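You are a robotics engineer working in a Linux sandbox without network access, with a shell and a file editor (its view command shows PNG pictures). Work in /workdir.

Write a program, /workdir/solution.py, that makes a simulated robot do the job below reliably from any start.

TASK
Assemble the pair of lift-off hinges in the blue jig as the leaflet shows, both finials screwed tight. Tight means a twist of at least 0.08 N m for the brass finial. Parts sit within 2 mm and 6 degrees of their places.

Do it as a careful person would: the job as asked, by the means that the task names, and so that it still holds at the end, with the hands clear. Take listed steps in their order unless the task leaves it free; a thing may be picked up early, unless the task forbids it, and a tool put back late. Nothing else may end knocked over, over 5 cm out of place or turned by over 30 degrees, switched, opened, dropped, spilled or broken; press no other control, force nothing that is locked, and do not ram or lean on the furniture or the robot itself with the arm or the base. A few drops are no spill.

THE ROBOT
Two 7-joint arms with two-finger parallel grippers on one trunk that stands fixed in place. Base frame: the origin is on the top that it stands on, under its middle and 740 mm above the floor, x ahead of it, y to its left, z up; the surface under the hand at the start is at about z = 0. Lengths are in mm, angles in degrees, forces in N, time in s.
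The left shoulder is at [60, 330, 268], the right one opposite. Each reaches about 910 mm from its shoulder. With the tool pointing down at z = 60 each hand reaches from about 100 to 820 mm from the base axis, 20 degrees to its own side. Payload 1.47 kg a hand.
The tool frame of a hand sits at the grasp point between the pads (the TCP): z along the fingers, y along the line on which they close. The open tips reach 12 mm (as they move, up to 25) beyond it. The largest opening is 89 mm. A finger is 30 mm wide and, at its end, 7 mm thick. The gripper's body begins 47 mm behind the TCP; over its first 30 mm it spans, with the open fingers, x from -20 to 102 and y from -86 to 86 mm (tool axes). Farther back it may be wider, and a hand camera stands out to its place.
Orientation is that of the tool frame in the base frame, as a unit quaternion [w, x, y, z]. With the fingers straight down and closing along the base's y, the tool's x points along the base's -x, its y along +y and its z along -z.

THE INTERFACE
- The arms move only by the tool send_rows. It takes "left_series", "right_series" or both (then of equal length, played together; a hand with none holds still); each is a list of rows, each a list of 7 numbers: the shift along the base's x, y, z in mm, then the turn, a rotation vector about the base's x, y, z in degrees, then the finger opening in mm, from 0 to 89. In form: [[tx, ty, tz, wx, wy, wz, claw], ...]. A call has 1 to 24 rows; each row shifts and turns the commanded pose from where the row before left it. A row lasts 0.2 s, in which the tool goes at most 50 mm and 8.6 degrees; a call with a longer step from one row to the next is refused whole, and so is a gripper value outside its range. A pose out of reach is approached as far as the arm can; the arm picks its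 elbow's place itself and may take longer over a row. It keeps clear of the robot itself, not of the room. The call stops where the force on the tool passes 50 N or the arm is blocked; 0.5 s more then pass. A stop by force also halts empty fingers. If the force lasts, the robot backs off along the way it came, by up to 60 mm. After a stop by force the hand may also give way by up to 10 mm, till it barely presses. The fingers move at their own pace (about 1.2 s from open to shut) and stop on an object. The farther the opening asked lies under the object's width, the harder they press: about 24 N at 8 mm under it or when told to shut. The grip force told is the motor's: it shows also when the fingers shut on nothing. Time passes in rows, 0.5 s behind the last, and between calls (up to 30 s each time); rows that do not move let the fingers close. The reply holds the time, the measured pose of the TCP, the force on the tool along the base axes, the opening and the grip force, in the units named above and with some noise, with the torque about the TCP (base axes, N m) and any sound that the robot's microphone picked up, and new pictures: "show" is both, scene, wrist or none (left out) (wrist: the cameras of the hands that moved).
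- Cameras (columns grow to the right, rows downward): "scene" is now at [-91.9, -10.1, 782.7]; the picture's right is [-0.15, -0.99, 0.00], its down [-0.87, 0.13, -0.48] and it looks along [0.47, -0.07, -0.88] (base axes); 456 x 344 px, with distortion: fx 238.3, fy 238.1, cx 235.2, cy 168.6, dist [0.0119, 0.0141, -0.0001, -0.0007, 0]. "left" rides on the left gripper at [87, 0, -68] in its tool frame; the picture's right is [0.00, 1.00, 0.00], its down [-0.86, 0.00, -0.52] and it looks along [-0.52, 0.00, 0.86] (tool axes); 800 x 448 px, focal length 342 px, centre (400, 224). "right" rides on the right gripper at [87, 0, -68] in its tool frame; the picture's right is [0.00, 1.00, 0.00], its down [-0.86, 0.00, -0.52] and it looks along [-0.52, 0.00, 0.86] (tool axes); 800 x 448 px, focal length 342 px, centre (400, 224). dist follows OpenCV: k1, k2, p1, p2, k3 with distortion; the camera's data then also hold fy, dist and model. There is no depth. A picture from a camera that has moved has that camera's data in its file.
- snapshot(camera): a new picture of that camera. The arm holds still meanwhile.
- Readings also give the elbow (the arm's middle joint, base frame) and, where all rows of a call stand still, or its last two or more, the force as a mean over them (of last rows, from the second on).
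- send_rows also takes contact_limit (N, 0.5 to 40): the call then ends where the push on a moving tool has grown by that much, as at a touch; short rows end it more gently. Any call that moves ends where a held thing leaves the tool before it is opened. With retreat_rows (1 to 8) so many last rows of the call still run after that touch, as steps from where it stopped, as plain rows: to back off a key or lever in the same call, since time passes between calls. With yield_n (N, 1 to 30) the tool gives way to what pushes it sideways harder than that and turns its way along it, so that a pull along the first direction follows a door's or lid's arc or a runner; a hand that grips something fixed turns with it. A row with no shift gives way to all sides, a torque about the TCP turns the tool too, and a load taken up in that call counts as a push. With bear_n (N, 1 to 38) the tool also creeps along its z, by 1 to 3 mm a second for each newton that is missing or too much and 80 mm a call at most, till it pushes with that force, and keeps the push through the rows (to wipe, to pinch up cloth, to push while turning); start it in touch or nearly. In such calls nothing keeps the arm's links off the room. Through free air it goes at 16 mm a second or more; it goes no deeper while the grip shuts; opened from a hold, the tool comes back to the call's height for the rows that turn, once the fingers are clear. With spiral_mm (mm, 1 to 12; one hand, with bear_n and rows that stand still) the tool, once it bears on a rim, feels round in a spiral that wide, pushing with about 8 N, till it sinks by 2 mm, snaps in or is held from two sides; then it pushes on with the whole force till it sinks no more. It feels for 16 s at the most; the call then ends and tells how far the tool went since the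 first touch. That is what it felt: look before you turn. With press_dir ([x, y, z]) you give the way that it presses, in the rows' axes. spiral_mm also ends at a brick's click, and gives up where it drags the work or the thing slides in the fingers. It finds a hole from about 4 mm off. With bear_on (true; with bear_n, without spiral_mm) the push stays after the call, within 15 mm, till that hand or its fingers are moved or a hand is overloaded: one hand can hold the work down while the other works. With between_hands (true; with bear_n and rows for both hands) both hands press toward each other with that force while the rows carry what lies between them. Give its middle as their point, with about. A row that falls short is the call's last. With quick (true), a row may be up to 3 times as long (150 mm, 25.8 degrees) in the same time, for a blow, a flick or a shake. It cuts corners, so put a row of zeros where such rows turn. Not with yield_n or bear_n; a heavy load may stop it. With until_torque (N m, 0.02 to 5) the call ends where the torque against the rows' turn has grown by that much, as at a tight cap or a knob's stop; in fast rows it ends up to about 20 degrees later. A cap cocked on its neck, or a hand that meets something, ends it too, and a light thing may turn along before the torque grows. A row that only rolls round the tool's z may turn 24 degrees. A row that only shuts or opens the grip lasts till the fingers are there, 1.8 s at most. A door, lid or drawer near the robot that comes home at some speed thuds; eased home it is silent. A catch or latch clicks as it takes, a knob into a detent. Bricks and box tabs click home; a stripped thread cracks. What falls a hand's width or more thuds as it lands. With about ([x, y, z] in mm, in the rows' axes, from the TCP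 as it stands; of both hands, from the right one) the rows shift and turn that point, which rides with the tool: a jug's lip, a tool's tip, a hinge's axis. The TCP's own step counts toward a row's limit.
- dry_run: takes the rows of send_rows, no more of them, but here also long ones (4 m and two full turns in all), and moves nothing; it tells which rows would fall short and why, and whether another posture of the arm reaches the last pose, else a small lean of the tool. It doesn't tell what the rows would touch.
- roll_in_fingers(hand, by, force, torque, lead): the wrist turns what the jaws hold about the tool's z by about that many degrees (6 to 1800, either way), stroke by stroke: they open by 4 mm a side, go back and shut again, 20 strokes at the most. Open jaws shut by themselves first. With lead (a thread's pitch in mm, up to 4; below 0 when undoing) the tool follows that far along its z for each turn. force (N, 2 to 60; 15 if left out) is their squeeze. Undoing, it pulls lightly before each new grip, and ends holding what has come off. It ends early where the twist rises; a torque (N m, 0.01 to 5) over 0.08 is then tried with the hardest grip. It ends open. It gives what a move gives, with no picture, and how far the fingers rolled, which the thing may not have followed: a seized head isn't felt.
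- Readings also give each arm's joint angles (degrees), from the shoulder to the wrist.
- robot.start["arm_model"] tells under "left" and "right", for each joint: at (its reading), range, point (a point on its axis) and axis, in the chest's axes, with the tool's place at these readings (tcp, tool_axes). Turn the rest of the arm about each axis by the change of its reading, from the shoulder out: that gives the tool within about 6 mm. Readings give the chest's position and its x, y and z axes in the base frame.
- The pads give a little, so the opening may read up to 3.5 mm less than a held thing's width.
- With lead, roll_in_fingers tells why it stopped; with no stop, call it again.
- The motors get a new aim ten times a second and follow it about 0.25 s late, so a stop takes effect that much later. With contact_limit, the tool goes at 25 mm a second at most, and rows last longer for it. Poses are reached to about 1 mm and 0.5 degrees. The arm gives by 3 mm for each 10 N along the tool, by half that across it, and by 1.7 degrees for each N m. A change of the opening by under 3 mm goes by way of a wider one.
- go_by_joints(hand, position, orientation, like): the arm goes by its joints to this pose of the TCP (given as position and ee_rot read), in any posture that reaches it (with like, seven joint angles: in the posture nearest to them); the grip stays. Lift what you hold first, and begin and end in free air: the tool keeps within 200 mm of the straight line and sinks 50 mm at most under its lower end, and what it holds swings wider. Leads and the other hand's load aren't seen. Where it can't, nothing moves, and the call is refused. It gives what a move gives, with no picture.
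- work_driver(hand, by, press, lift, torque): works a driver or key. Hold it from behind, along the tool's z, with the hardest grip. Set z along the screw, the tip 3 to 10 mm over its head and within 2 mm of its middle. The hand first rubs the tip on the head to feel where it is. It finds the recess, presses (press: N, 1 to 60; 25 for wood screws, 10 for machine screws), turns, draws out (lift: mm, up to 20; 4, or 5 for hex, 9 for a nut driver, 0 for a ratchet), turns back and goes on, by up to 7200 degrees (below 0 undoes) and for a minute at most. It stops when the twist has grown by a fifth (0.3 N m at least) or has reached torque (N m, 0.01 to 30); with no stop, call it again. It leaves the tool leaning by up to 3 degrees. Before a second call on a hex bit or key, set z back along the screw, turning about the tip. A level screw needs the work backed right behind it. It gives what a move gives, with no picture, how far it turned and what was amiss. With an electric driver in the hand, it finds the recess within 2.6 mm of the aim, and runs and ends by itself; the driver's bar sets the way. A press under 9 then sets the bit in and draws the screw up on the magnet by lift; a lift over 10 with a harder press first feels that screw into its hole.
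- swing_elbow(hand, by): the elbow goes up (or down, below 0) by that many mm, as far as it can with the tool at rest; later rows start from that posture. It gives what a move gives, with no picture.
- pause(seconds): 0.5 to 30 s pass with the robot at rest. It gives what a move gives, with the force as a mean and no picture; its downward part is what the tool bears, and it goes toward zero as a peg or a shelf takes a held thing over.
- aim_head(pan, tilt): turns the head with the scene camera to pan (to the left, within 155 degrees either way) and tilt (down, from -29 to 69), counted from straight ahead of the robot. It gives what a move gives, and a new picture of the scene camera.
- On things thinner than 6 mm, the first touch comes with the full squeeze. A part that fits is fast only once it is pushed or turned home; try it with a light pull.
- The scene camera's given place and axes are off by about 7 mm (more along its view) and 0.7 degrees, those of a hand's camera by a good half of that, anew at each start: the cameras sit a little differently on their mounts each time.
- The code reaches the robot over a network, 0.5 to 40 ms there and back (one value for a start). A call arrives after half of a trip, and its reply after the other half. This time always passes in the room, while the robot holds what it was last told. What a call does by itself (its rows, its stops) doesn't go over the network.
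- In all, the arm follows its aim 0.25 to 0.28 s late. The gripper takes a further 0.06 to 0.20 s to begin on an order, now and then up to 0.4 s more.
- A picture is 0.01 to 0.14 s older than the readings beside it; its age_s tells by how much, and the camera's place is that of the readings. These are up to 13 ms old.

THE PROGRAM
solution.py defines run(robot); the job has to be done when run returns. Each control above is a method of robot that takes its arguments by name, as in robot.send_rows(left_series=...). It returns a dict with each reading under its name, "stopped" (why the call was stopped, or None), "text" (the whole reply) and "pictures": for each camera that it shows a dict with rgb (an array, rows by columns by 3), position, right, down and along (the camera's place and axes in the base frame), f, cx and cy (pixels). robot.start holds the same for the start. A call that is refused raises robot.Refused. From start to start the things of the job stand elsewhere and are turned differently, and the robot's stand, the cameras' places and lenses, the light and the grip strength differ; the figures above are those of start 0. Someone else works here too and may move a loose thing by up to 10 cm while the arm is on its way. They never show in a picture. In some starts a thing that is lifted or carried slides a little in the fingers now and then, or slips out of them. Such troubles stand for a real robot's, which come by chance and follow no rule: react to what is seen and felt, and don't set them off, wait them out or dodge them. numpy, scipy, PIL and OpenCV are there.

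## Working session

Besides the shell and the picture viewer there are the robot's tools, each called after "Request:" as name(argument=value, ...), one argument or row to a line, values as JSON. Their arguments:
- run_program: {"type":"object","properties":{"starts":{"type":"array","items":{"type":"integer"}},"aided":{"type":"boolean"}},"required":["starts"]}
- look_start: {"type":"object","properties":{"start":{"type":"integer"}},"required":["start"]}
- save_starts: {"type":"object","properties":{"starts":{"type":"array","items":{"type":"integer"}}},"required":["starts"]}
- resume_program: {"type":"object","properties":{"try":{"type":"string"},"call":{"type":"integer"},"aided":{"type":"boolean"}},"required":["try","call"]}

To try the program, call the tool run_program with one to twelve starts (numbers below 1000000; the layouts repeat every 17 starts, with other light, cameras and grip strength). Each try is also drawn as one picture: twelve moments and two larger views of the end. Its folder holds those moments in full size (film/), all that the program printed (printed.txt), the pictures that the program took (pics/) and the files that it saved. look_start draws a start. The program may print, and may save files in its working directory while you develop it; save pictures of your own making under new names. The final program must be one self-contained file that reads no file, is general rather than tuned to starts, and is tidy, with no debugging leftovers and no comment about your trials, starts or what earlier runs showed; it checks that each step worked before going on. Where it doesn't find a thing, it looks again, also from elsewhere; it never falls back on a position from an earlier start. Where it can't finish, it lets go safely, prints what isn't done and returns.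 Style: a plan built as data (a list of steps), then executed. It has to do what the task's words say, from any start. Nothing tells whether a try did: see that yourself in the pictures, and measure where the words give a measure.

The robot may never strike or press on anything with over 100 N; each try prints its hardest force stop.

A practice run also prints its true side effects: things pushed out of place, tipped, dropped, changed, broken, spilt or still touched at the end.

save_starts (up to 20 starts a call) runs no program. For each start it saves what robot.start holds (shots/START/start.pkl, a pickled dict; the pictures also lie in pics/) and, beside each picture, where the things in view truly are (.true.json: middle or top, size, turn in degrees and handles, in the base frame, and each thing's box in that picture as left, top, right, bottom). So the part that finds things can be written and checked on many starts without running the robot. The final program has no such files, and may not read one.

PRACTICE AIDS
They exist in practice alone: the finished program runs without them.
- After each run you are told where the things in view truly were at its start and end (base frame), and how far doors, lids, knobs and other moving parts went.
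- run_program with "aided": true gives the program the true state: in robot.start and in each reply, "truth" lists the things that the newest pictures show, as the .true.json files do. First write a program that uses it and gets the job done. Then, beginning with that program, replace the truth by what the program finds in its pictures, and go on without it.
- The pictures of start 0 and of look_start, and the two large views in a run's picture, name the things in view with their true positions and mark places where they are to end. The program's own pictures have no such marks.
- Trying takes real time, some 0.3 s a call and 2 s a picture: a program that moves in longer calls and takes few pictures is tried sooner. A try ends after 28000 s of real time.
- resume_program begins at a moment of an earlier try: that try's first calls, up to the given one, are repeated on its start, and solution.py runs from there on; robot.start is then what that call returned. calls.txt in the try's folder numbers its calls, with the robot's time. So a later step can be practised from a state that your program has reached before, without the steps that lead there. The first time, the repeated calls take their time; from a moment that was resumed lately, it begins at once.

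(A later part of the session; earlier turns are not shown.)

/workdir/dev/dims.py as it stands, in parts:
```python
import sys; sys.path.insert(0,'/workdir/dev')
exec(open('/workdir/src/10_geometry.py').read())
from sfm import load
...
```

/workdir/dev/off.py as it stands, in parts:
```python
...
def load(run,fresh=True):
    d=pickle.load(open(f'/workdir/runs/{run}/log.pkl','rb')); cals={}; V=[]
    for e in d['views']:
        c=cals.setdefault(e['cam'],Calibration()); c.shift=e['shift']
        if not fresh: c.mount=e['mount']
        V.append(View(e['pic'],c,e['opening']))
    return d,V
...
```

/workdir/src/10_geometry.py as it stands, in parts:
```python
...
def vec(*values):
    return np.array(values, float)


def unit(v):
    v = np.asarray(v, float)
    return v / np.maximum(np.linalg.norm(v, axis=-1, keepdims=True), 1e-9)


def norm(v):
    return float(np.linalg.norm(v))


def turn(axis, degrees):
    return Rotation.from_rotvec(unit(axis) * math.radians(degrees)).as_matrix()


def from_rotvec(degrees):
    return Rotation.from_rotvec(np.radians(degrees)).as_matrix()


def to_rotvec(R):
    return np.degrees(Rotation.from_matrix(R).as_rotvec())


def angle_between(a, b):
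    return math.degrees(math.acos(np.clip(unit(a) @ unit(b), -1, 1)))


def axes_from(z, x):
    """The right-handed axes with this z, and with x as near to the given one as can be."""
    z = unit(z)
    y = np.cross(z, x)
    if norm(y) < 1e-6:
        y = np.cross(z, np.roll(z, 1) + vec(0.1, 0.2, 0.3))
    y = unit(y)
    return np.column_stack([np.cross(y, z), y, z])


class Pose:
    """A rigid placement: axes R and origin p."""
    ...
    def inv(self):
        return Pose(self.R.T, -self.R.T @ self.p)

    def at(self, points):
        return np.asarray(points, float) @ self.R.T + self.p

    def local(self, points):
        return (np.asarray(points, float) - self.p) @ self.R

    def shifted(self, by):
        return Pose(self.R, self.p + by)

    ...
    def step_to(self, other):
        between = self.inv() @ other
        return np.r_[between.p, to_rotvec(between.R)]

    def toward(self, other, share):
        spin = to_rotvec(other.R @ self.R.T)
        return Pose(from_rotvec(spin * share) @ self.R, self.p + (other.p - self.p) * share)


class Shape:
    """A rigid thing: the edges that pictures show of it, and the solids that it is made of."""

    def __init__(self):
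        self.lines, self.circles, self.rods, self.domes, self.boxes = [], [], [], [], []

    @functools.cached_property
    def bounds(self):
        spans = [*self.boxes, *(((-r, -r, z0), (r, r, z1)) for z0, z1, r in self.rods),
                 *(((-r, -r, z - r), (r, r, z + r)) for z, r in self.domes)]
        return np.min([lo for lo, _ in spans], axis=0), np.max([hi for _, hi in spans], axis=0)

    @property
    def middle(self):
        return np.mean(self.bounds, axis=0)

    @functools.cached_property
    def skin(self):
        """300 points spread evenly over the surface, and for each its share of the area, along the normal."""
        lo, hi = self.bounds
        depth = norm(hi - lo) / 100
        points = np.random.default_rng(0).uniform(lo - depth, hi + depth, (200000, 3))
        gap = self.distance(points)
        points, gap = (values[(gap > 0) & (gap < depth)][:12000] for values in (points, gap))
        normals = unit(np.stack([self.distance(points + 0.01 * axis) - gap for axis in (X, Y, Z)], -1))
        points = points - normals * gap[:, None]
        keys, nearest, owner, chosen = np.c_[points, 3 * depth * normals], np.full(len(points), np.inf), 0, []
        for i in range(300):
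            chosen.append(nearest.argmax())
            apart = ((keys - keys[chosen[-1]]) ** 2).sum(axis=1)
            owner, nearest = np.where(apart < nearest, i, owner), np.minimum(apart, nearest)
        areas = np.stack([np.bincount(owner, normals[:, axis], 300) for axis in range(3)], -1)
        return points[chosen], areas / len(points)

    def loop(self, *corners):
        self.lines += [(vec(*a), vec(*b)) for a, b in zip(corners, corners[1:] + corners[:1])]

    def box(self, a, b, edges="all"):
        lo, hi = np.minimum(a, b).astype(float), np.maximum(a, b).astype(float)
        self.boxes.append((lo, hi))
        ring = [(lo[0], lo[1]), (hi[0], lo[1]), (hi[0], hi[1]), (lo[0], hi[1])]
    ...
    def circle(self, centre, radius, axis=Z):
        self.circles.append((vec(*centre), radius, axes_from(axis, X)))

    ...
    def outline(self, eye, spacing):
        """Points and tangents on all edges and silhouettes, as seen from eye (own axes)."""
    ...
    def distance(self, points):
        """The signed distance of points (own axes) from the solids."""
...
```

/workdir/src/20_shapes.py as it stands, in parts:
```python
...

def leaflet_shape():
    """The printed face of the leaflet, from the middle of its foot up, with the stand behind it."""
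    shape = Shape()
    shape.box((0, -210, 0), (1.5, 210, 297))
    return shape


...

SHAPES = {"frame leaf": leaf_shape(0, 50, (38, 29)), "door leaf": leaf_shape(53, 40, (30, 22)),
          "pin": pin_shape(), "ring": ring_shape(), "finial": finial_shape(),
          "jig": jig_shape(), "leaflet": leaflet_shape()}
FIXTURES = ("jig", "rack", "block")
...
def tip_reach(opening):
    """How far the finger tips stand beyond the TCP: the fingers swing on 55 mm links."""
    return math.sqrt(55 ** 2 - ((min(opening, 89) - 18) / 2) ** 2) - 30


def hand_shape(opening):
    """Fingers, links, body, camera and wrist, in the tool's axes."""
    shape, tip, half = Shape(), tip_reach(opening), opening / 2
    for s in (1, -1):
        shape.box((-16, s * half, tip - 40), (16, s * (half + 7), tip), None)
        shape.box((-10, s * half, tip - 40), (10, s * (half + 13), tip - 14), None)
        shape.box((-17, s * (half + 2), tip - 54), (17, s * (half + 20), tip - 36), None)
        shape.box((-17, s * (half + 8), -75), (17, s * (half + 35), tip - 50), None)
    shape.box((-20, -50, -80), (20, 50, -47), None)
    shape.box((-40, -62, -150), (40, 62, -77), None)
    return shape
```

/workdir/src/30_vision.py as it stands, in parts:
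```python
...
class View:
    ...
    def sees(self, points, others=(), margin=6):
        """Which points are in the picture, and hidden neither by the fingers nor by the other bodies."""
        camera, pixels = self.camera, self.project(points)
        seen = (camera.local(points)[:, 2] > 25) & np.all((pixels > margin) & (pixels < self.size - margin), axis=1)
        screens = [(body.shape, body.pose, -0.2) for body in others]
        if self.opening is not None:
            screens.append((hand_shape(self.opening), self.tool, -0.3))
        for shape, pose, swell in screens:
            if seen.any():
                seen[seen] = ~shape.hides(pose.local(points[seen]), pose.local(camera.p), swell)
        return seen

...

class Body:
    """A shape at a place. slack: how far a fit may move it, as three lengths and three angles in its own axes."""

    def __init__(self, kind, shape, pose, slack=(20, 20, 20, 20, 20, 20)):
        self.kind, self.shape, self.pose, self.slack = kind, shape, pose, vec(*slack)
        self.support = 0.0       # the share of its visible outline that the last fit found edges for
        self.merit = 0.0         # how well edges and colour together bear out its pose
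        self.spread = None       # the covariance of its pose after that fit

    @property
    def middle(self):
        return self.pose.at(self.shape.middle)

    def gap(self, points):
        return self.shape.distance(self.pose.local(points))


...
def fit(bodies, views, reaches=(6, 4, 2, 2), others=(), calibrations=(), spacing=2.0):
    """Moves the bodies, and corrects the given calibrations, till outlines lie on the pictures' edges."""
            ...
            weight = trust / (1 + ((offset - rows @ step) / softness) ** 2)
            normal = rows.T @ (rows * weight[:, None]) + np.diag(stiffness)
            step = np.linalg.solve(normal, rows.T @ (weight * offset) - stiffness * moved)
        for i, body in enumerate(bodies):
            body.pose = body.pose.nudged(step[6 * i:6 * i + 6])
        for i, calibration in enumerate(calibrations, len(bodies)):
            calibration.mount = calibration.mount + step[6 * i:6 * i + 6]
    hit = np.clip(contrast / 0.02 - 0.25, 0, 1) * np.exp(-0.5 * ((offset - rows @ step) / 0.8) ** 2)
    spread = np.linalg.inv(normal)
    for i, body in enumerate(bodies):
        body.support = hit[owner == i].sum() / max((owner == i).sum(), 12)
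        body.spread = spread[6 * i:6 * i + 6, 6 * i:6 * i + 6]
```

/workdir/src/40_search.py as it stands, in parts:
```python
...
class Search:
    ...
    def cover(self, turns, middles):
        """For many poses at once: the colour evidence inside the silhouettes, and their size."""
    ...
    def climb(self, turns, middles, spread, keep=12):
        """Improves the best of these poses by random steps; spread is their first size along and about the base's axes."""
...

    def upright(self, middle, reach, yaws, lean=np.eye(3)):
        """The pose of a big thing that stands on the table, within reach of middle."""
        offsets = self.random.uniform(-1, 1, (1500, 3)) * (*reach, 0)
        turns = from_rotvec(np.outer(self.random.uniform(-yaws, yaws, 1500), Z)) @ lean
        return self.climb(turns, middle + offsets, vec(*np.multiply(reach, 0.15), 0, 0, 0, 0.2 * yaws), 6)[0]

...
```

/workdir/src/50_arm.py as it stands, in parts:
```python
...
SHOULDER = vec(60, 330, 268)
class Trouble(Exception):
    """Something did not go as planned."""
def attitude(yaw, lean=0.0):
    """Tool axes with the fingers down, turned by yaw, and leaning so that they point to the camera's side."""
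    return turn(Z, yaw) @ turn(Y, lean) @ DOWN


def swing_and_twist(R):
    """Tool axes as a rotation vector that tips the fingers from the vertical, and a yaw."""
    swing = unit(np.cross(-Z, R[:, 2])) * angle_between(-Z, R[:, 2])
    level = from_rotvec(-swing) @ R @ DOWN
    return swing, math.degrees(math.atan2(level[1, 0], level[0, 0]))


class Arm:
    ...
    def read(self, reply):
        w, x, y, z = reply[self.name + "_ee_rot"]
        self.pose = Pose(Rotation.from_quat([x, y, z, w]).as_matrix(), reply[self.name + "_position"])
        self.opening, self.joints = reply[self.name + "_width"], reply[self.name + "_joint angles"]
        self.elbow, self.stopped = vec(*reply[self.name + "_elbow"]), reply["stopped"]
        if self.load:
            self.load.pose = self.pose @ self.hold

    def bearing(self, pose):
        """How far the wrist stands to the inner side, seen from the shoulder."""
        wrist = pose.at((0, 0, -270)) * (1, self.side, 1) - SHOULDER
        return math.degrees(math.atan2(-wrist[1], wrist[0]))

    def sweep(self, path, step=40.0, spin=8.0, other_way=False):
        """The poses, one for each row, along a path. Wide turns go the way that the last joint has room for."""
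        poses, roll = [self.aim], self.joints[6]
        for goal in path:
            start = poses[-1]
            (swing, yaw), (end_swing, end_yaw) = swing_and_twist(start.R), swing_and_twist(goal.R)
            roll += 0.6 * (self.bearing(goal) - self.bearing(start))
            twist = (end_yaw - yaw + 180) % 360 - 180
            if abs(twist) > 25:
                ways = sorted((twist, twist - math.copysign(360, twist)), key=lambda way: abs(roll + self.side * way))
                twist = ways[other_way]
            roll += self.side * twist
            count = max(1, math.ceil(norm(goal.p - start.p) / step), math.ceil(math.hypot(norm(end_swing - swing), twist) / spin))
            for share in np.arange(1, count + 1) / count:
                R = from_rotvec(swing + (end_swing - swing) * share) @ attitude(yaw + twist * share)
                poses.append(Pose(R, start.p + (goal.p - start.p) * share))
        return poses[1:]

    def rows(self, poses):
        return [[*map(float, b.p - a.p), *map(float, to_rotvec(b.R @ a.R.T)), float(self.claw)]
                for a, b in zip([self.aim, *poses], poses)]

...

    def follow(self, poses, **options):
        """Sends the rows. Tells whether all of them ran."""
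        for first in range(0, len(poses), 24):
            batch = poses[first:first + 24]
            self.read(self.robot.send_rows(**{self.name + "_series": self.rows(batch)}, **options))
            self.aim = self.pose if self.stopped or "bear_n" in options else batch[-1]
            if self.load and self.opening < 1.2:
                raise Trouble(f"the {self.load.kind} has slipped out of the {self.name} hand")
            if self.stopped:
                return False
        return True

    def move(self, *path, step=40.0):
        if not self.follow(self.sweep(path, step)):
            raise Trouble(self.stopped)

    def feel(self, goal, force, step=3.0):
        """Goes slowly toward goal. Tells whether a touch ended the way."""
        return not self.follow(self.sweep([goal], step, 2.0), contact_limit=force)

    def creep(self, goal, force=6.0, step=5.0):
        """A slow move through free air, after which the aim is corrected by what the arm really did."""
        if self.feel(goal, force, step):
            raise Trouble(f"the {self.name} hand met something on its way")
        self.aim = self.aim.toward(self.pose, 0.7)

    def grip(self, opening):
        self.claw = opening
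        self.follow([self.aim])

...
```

View /tmp/m.png

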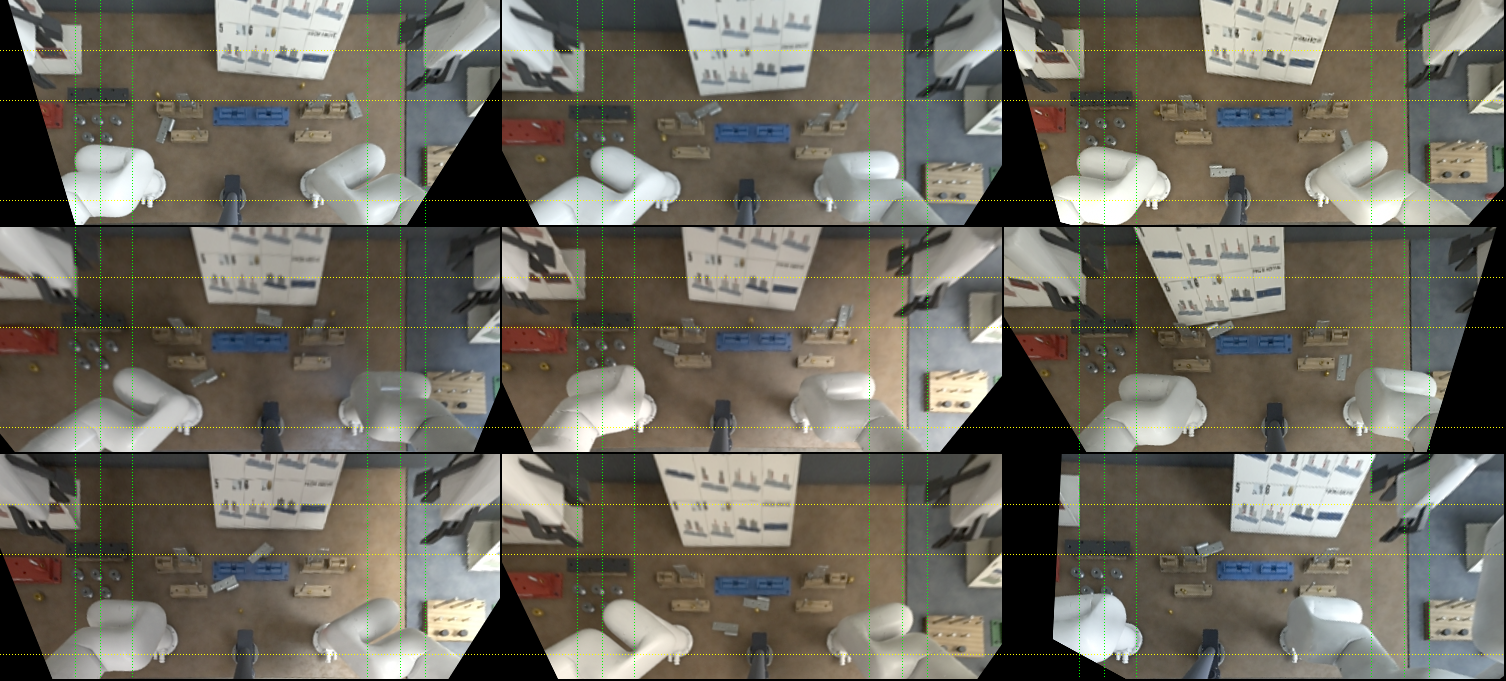

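```bash
cd /workdir; python3 - <<'E'
s=open('src/10_geometry.py').read()
s=s.replace('''    def loop(self''','''    @functools.cached_property
    def probes(self):
        """Points along the edges of the solids, for telling how near they come to other solids."""
        wire = Shape()
        for lo, hi in self.boxes:
            wire.box(lo, hi)
        for z0, z1, radius in self.rods:
            for z in np.linspace(z0, z1, 2 + int((z1 - z0) / max(radius, 8))):
                wire.circle((0, 0, z), radius)
        for (z, radius), axis in itertools.product(self.domes, (X, Y)):
            wire.circle((0, 0, z), radius, axis)
        spacing = np.clip(np.ptp(self.bounds, axis=0).max() / 20, 3, 6)
        return np.vstack([wire.outline(X, spacing)[0], *(end for line in wire.lines for end in line)])

    def loop(self''')
s=s.replace('''def axes_from''','''def rotation_between(a, b):
    """The least rotation that takes the direction a to b."""
    return turn(np.cross(a, b) + 1e-9 * X, angle_between(a, b))


def axes_from''')
open('src/10_geometry.py','w').write(s)

s=open('src/20_shapes.py').read()
a=s.index("def leaflet_shape"); b=s.index("SHAPES = {")
s=s[:a]+'''def solid(boxes=(), rods=()):
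    shape = Shape()
    shape.rods = list(rods)
    for a, b in boxes:
        shape.box(a, b)
    return shape


'''+s[b:]
s=s.replace('"leaflet": leaflet_shape()}','"leaflet": solid([((0, -210, 0), (1.5, 210, 297))])}')
a=s.index("def hand_shape")
s=s[:a]+'''@functools.lru_cache(maxsize=None)
def hand_shape(opening, whole=True):
    """The fingers with their links and, for the whole hand, its body, camera and wrist, in the tool's axes."""
    tip, half, boxes = tip_reach(opening), opening / 2, [((-20, -50, -80), (20, 50, -47))]
    for s in (1, -1):
        boxes += [((-15.5, s * half, tip - 40), (15.5, s * (half + 7), tip)),
                  ((-10, s * half, tip - 40), (10, s * (half + 13), tip - 14)),
                  ((-17, s * (half + 2), tip - 54), (17, s * (half + 20), tip - 36)),
                  ((-17, s * (half + 8), -75), (17, s * (half + 35), tip - 50))]
    if not whole:
        return solid(boxes)
    boxes += [((-40, -62, -150), (40, 62, -77)), ((-62, -35, -145), (-30, 35, -92)), ((40, -46, -105), (106, 46, -50))]
    return solid(boxes, [(-325, -150, 55)])
'''
open('src/20_shapes.py','w').write(s)

s=open('src/30_vision.py').read()
s=s.replace("hand_shape(self.opening), self.tool","hand_shape(round(self.opening), False), self.tool")
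s=s.replace('''    def gap(self, points):
        return self.shape.distance(self.pose.local(points))
''','''    @property
    def heights(self):
        return self.pose.at(self.shape.probes)[:, 2]

    def gap(self, points):
        return self.shape.distance(self.pose.local(points))

    def moved(self, pose, slack=None):
        return Body(self.kind, self.shape, pose, self.slack if slack is None else slack)

    def room(self, others, enough=15.0):
        """How far it stays from the nearest of the other bodies, up to enough."""
        least = enough
        for other in others:
            if other.gap(self.middle) - norm(np.ptp(self.shape.bounds, axis=0)) / 2 < least:
                for a, b in ((self, other), (other, self)):
                    points, (lo, hi) = (b.pose.inv() @ a.pose).at(a.shape.probes), b.shape.bounds
                    points = points[np.all((points > lo - enough) & (points < hi + enough), axis=1)]
                    least = min(least, b.shape.distance(points).min(initial=least))
        return least
''')
s=s.replace("        self.spread = None       # the covariance of its pose after that fit\n","")
s=s.replace("    spread = np.linalg.inv(normal)\n","").replace("        body.spread = spread[6 * i:6 * i + 6, 6 * i:6 * i + 6]\n","")
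open('src/30_vision.py','w').write(s)

s=open('src/40_search.py').read()
a=s.index("    def upright")
s=s[:a]+'''    def standing(self, middle, reach, yaws, axes):
        """Likely poses of a big thing that stands on the table within reach of middle, turned by up to yaws."""
        offsets = self.random.uniform(-1, 1, (1500, 3)) * (*reach, 0)
        turns = from_rotvec(np.outer(self.random.uniform(-yaws, yaws, 1500), Z)) @ axes
        return self.climb(turns, middle + offsets, vec(*np.multiply(reach, 0.15), 0, 0, 0, 0.2 * yaws), 5)

    def judge(self, pose, reaches=(4, 2, 2), slack=FREE):
        """The thing fitted to the edges from this pose on, with a merit that is near 1 where it really lies."""
        body = Body(self.kind, self.shape, pose, slack)
        fit([body], self.views, reaches, self.near, spacing=1.5)
        total, size = self.cover(body.pose.R[None], body.middle[None])
        body.merit, body.cover = body.support * (3 + total[0] / (size[0] + 0.01)) / 4, max(total[0], 1e-6)
        return body

    def at_rest(self, body):
        """A round part fitted anew as standing or lying squarely on what is under it, where it nearly does."""
        axis = body.pose.R[:, 2]
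        if abs(axis[2]) > 0.85:
            R, slack = axes_from(Z, X), (5, 5, 0.01, 0.01, 0.01, 0.01)
        else:
            R, slack = axes_from(axis * (1, 1, 0), Z), (0.01, 5, 5, 20, 0.01, 0.01)
        pose = Pose(R, body.middle - R @ self.shape.middle)
        points = pose.at(self.shape.probes)
        foot = points[points[:, 2] < points[:, 2].min() + 0.5]
        drop = min([foot[:, 2].min(), *(other.gap(foot + 3 * Z).max() - 3 for other in self.near if other.kind in FIXTURES)])
        return [self.judge(pose.shifted(-drop * Z), slack=slack)] if abs(drop) < 4 else []

    def part_at(self, spot):
        """The likeliest way in which a part lies at this spot."""
        span, middle = np.ptp(self.shape.bounds, axis=0).max(), self.shape.middle
        turns = Rotation.random(1500, self.random).as_matrix()
        middles = spot + self.random.normal(size=(1500, 3)) * (1 + span / 40)
        poses = self.climb(turns, middles, vec(*[2 + span / 20] * 3, 18, 18, 18))
        flips = [turn(axis, 180) for axis in {"ring": (), "pin": (), "finial": (X,)}.get(self.kind, (X, Y, Z))]
        poses[1:1] = [poses[0] @ Pose(flip, middle - flip @ middle) for flip in flips]
        axes, distinct = [0, 2] if "leaf" in self.kind else [2], []
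        for pose in poses:
            if all(max(angle_between(pose.R[:, i], other.R[:, i]) for i in axes) > 25 for other in distinct):
                distinct.append(pose)
        bodies = [self.judge(pose, (3 + span // 12, 3 + span // 30, 3, 2, 2)) for pose in distinct[:6]]
        if self.kind == "finial":
            bodies = [body for body in bodies if body.pose.R[2, 2] > -0.5] or bodies
        ranked = [(body.merit * body.cover, body) for body in bodies]
        if "leaf" not in self.kind:
            ranked += [(1.15 * rest.merit * rest.cover, rest) for body in bodies for rest in self.at_rest(body)]
        return max(ranked, key=lambda pair: pair[0])[1]
'''
open('src/40_search.py','w').write(s)
s=open('src/30_vision.py').read()
s=s.replace("slack=(20, 20, 20, 20, 20, 20)","slack=FREE").replace("class Body:","FREE = (20, 20, 20, 20, 20, 20)\n\n\nclass Body:")
s=s.replace("        self.merit = 0.0 ","        self.cover = 0.0         # how much of its colour the pictures show inside its silhouette\n        self.merit = 0.0 ")
open('src/30_vision.py','w').write(s)

s=open('src/50_arm.py').read()
s=s.replace('''    swing = unit(np.cross(-Z, R[:, 2])) * angle_between(-Z, R[:, 2])
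''','''    swing = to_rotvec(rotation_between(-Z, R[:, 2]))
''')
a=s.index("    def bearing"); b=s.index("    def sweep")
s=s[:a]+'''    def wrist(self, pose):
        """Where the wrist stands from the shoulder: ahead, to the outer side, and above."""
        return pose.at((0, 0, -270)) * (1, self.side, 1) - SHOULDER

    def bearing(self, pose):
        ahead, outward, _ = self.wrist(pose)
        return math.degrees(math.atan2(-outward, ahead))

    def strain(self, pose):
        """A guess at how awkward a pose is for the arm; above 1 it may be out of reach."""
        (swing, yaw), wrist = swing_and_twist(pose.R), self.wrist(pose)
        roll = (yaw * self.side + 0.6 * self.bearing(pose) + 10) % 360 - 180
        return ((roll / 160) ** 4 + (norm(swing) / 90) ** 2
                + max(240 - norm(wrist[:2]), 0) / 100 + max(norm(wrist) - 540, 0) / 70)

    def bodies(self, pose, opening=None):
        """The hand and its load with the TCP at this pose."""
        hand = Body("hand", hand_shape(round(self.opening if opening is None else opening)), pose)
        return [hand, self.load.moved(pose @ self.hold)] if self.load else [hand]

'''+s[b:]
a=s.index("    def follow"); b=s.index("    def move")
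s=s[:a]+'''    def follow(self, poses, **options):
        """Sends the rows. Tells whether all of them ran."""
        for first in range(0, len(poses), 24):
            batch = poses[first:first + 24]
            self.read(self.robot.send_rows(**{self.name + "_series": self.rows(batch)}, **options))
            miss = self.pose.step_to(batch[-1])
            if not self.stopped and (norm(miss[:3]) > 10 or norm(miss[3:]) > 5):
                self.stopped = f"the {self.name} arm fell short of its aim"
            self.aim = self.pose if self.stopped else batch[-1]
            if self.load and self.opening < 1.2:
                lost, self.load = self.load, None
                raise Trouble(f"the {lost.kind} has slipped out of the {self.name} hand")
            if self.stopped:
                return False
        return True

'''+s[b:]
a=s.index("    def creep"); b=s.index("    def grip")
s=s[:a]+'''    def creep(self, goal, trust=0.0):
        """A slow move through free air, after which the aim is corrected by this share of the arm's error."""
        if self.feel(goal, 7, 5):
            raise Trouble(f"the {self.name} hand met something on its way")
        self.aim = self.aim.toward(self.pose, trust)

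'''+s[b:]
open('src/50_arm.py','w').write(s)
E
cat > src/55_grasps.py <<'E'


# ---------------------------------------------------------------- ways to take hold of a part

FIT, PASS, STAND, SHIFT = range(4)     # what a grasp is good for: assembly, a change of hands, standing a part up, moving it

# From its upper end: where the TCP is on a part's x axis, how far down its z axis the tips come, and the width there.
FROM_ABOVE = {"frame leaf": (29, 72, 3), "door leaf": (26, 72, 3), "pin": (0, 56, 7.8),
              "ring": (0, 1.3, 15.8), "finial": (0, 9, 16.6)}
# From its side: places along its z axis with the x of both sides there, and how far past them the tips may come.
ACROSS = {"door leaf": ([(25, 8.2, 40), (33, 8.2, 40), (17, 8.2, 40), (62, -8, 40), (74, -8, 40)], (5, 1.4)),
          "frame leaf": ([(25, -8, 50), (35, -8, 50), (66, 8.2, 50), (80, 8.2, 50)], (5, 1.4)),
          "pin": ([(18, -3.9, 3.9), (8, -3.9, 3.9), (38, -3.9, 3.9)], (3.4,)),
          "ring": ([(3, -7.9, 7.9), (8, -7.9, 7.9)], (7, 4)),
          "finial": ([(z, -8.3, 8.3) for z in (12, 9, 15, 18, 20, 22)], (7.3, 5, 3))}


class Grasp:
    def __init__(self, use, tool, part_pose, width, cost):
        self.use, self.tool, self.part_pose, self.width, self.cost = use, tool, part_pose, width, cost
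        self.hold = tool.inv() @ part_pose
        self.opening = width + (12 if width > 25 else 17 if width > 5 else 21)


def flipped(part_pose, kind):
    middle = SHAPES[kind].middle
    return part_pose @ Pose(turn(X, 180), middle - turn(X, 180) @ middle)


def tool_from_above(kind, spin=0):
    """The tool's pose in the axes of a part that it holds for assembly; with spin 0 the camera is on a leaf's knuckle side."""
    x, tips, width = FROM_ABOVE[kind]
    return Pose(attitude(spin), (x, 0, tips + tip_reach(width)))


def grasps_from_above(kind, pose):
    if pose.R[2, 2] < 0.5:
        return
    for spin in (0, 180) if "leaf" in kind else range(0, 360, 15):
        if "leaf" in kind:
            yield Grasp(FIT, pose @ tool_from_above(kind, spin), pose, FROM_ABOVE[kind][2], spin / 180)
        else:
            spun = Pose(axes_from(pose.R[:, 2], X) @ turn(Z, spin), pose.p)
            yield Grasp(FIT, spun @ tool_from_above(kind), spun, FROM_ABOVE[kind][2], 0)


def grasps_by_the_plate(kind, pose):
    """Pinches for a leaf that stands on an edge."""
    normal = pose.R[:, 1]
    if "leaf" in kind and abs(normal[2]) < 0.75:
        down = unit(-Z + normal * normal[2])
        plate = pose.at([(x, 0, z) for x in (24, 28) for z in (14, 50, 86)])
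        for point, sense in itertools.product(plate, (1, -1)):
            yield Grasp(SHIFT, Pose(axes_from(down, sense * np.cross(normal, down)), point - 20 * down), pose, 3, 2)


def grasps_across(kind, pose):
    axis = pose.R[:, 2]
    if abs(axis[2]) > 0.93:
        return
    level = unit(np.cross(Z, axis))
    if "leaf" not in kind:
        pose = Pose(axes_from(axis, level), pose.p)
    level = level * np.sign(level @ pose.R[:, 0] + 1e-9)
    closing = unit(pose.R[:, 0] + (level - pose.R[:, 0]) * min(1, 12 / max(angle_between(level, pose.R[:, 0]), 1)))
    down = np.cross(closing, axis)
    down = down * -np.sign(down[2])
    places, depths = ACROSS[kind]
    for (rank, (z, *sides)), depth, lean, sense in itertools.product(enumerate(places), depths, range(-60, 61, 15), (1, -1)):
        contacts, width = pose.at([(x, 0, z) for x in sides]), sides[1] - sides[0]
        sine, cosine = math.sin(math.radians(lean)), math.cos(math.radians(lean))
        forward = down * cosine - axis * sine
        corner = contacts.mean(axis=0) + down * (depth + abs(np.diff(contacts @ down)[0]) / 2)
        tips = corner - 15 * np.sign(lean) * (axis * cosine + down * sine)
        tool = Pose(axes_from(forward, sense * np.cross(closing, forward)), tips - forward * tip_reach(width))
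        if forward[2] > -0.45:
            continue
        grasp = Grasp(SHIFT, tool, pose, width, 0.1 * rank + 0.05 * (depths[0] - depth))
        if kind in ("finial", "ring"):
            line = grasp.hold.at(np.outer(np.linspace(*((6, 18.5) if kind == "finial" else (0, 6)), 26), Z))
            gripped = np.mean((np.abs(line[:, 0]) < 15) & (line[:, 2] < tip_reach(width)))
            under = pose.local(tool.at(hand_shape(round(width)).probes))[:, 2].min()
            if gripped < 0.33:
                continue
            if lean >= 30 and (under > 0.5 or kind == "ring"):
                grasp.use = STAND
            grasp.cost = 2 * (1 - gripped) + 0.05 * (depths[0] - depth)
        else:
            if z < 36 and abs(lean) <= 15:
                grasp.use = PASS
            grasp.cost += 0.3 * (tool.R[:, 0] @ axis > 0) + abs(lean) / 30 * (1 + abs(z - 55) / 20)
        yield grasp


def grasps_of(part):
    poses = [part.pose, flipped(part.pose, part.kind)] if part.kind in ("pin", "ring") else [part.pose]
    return [grasp for pose in poses for family in (grasps_from_above, grasps_across, grasps_by_the_plate)
            for grasp in family(part.kind, pose)]
E
```

```text
(no output)
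```

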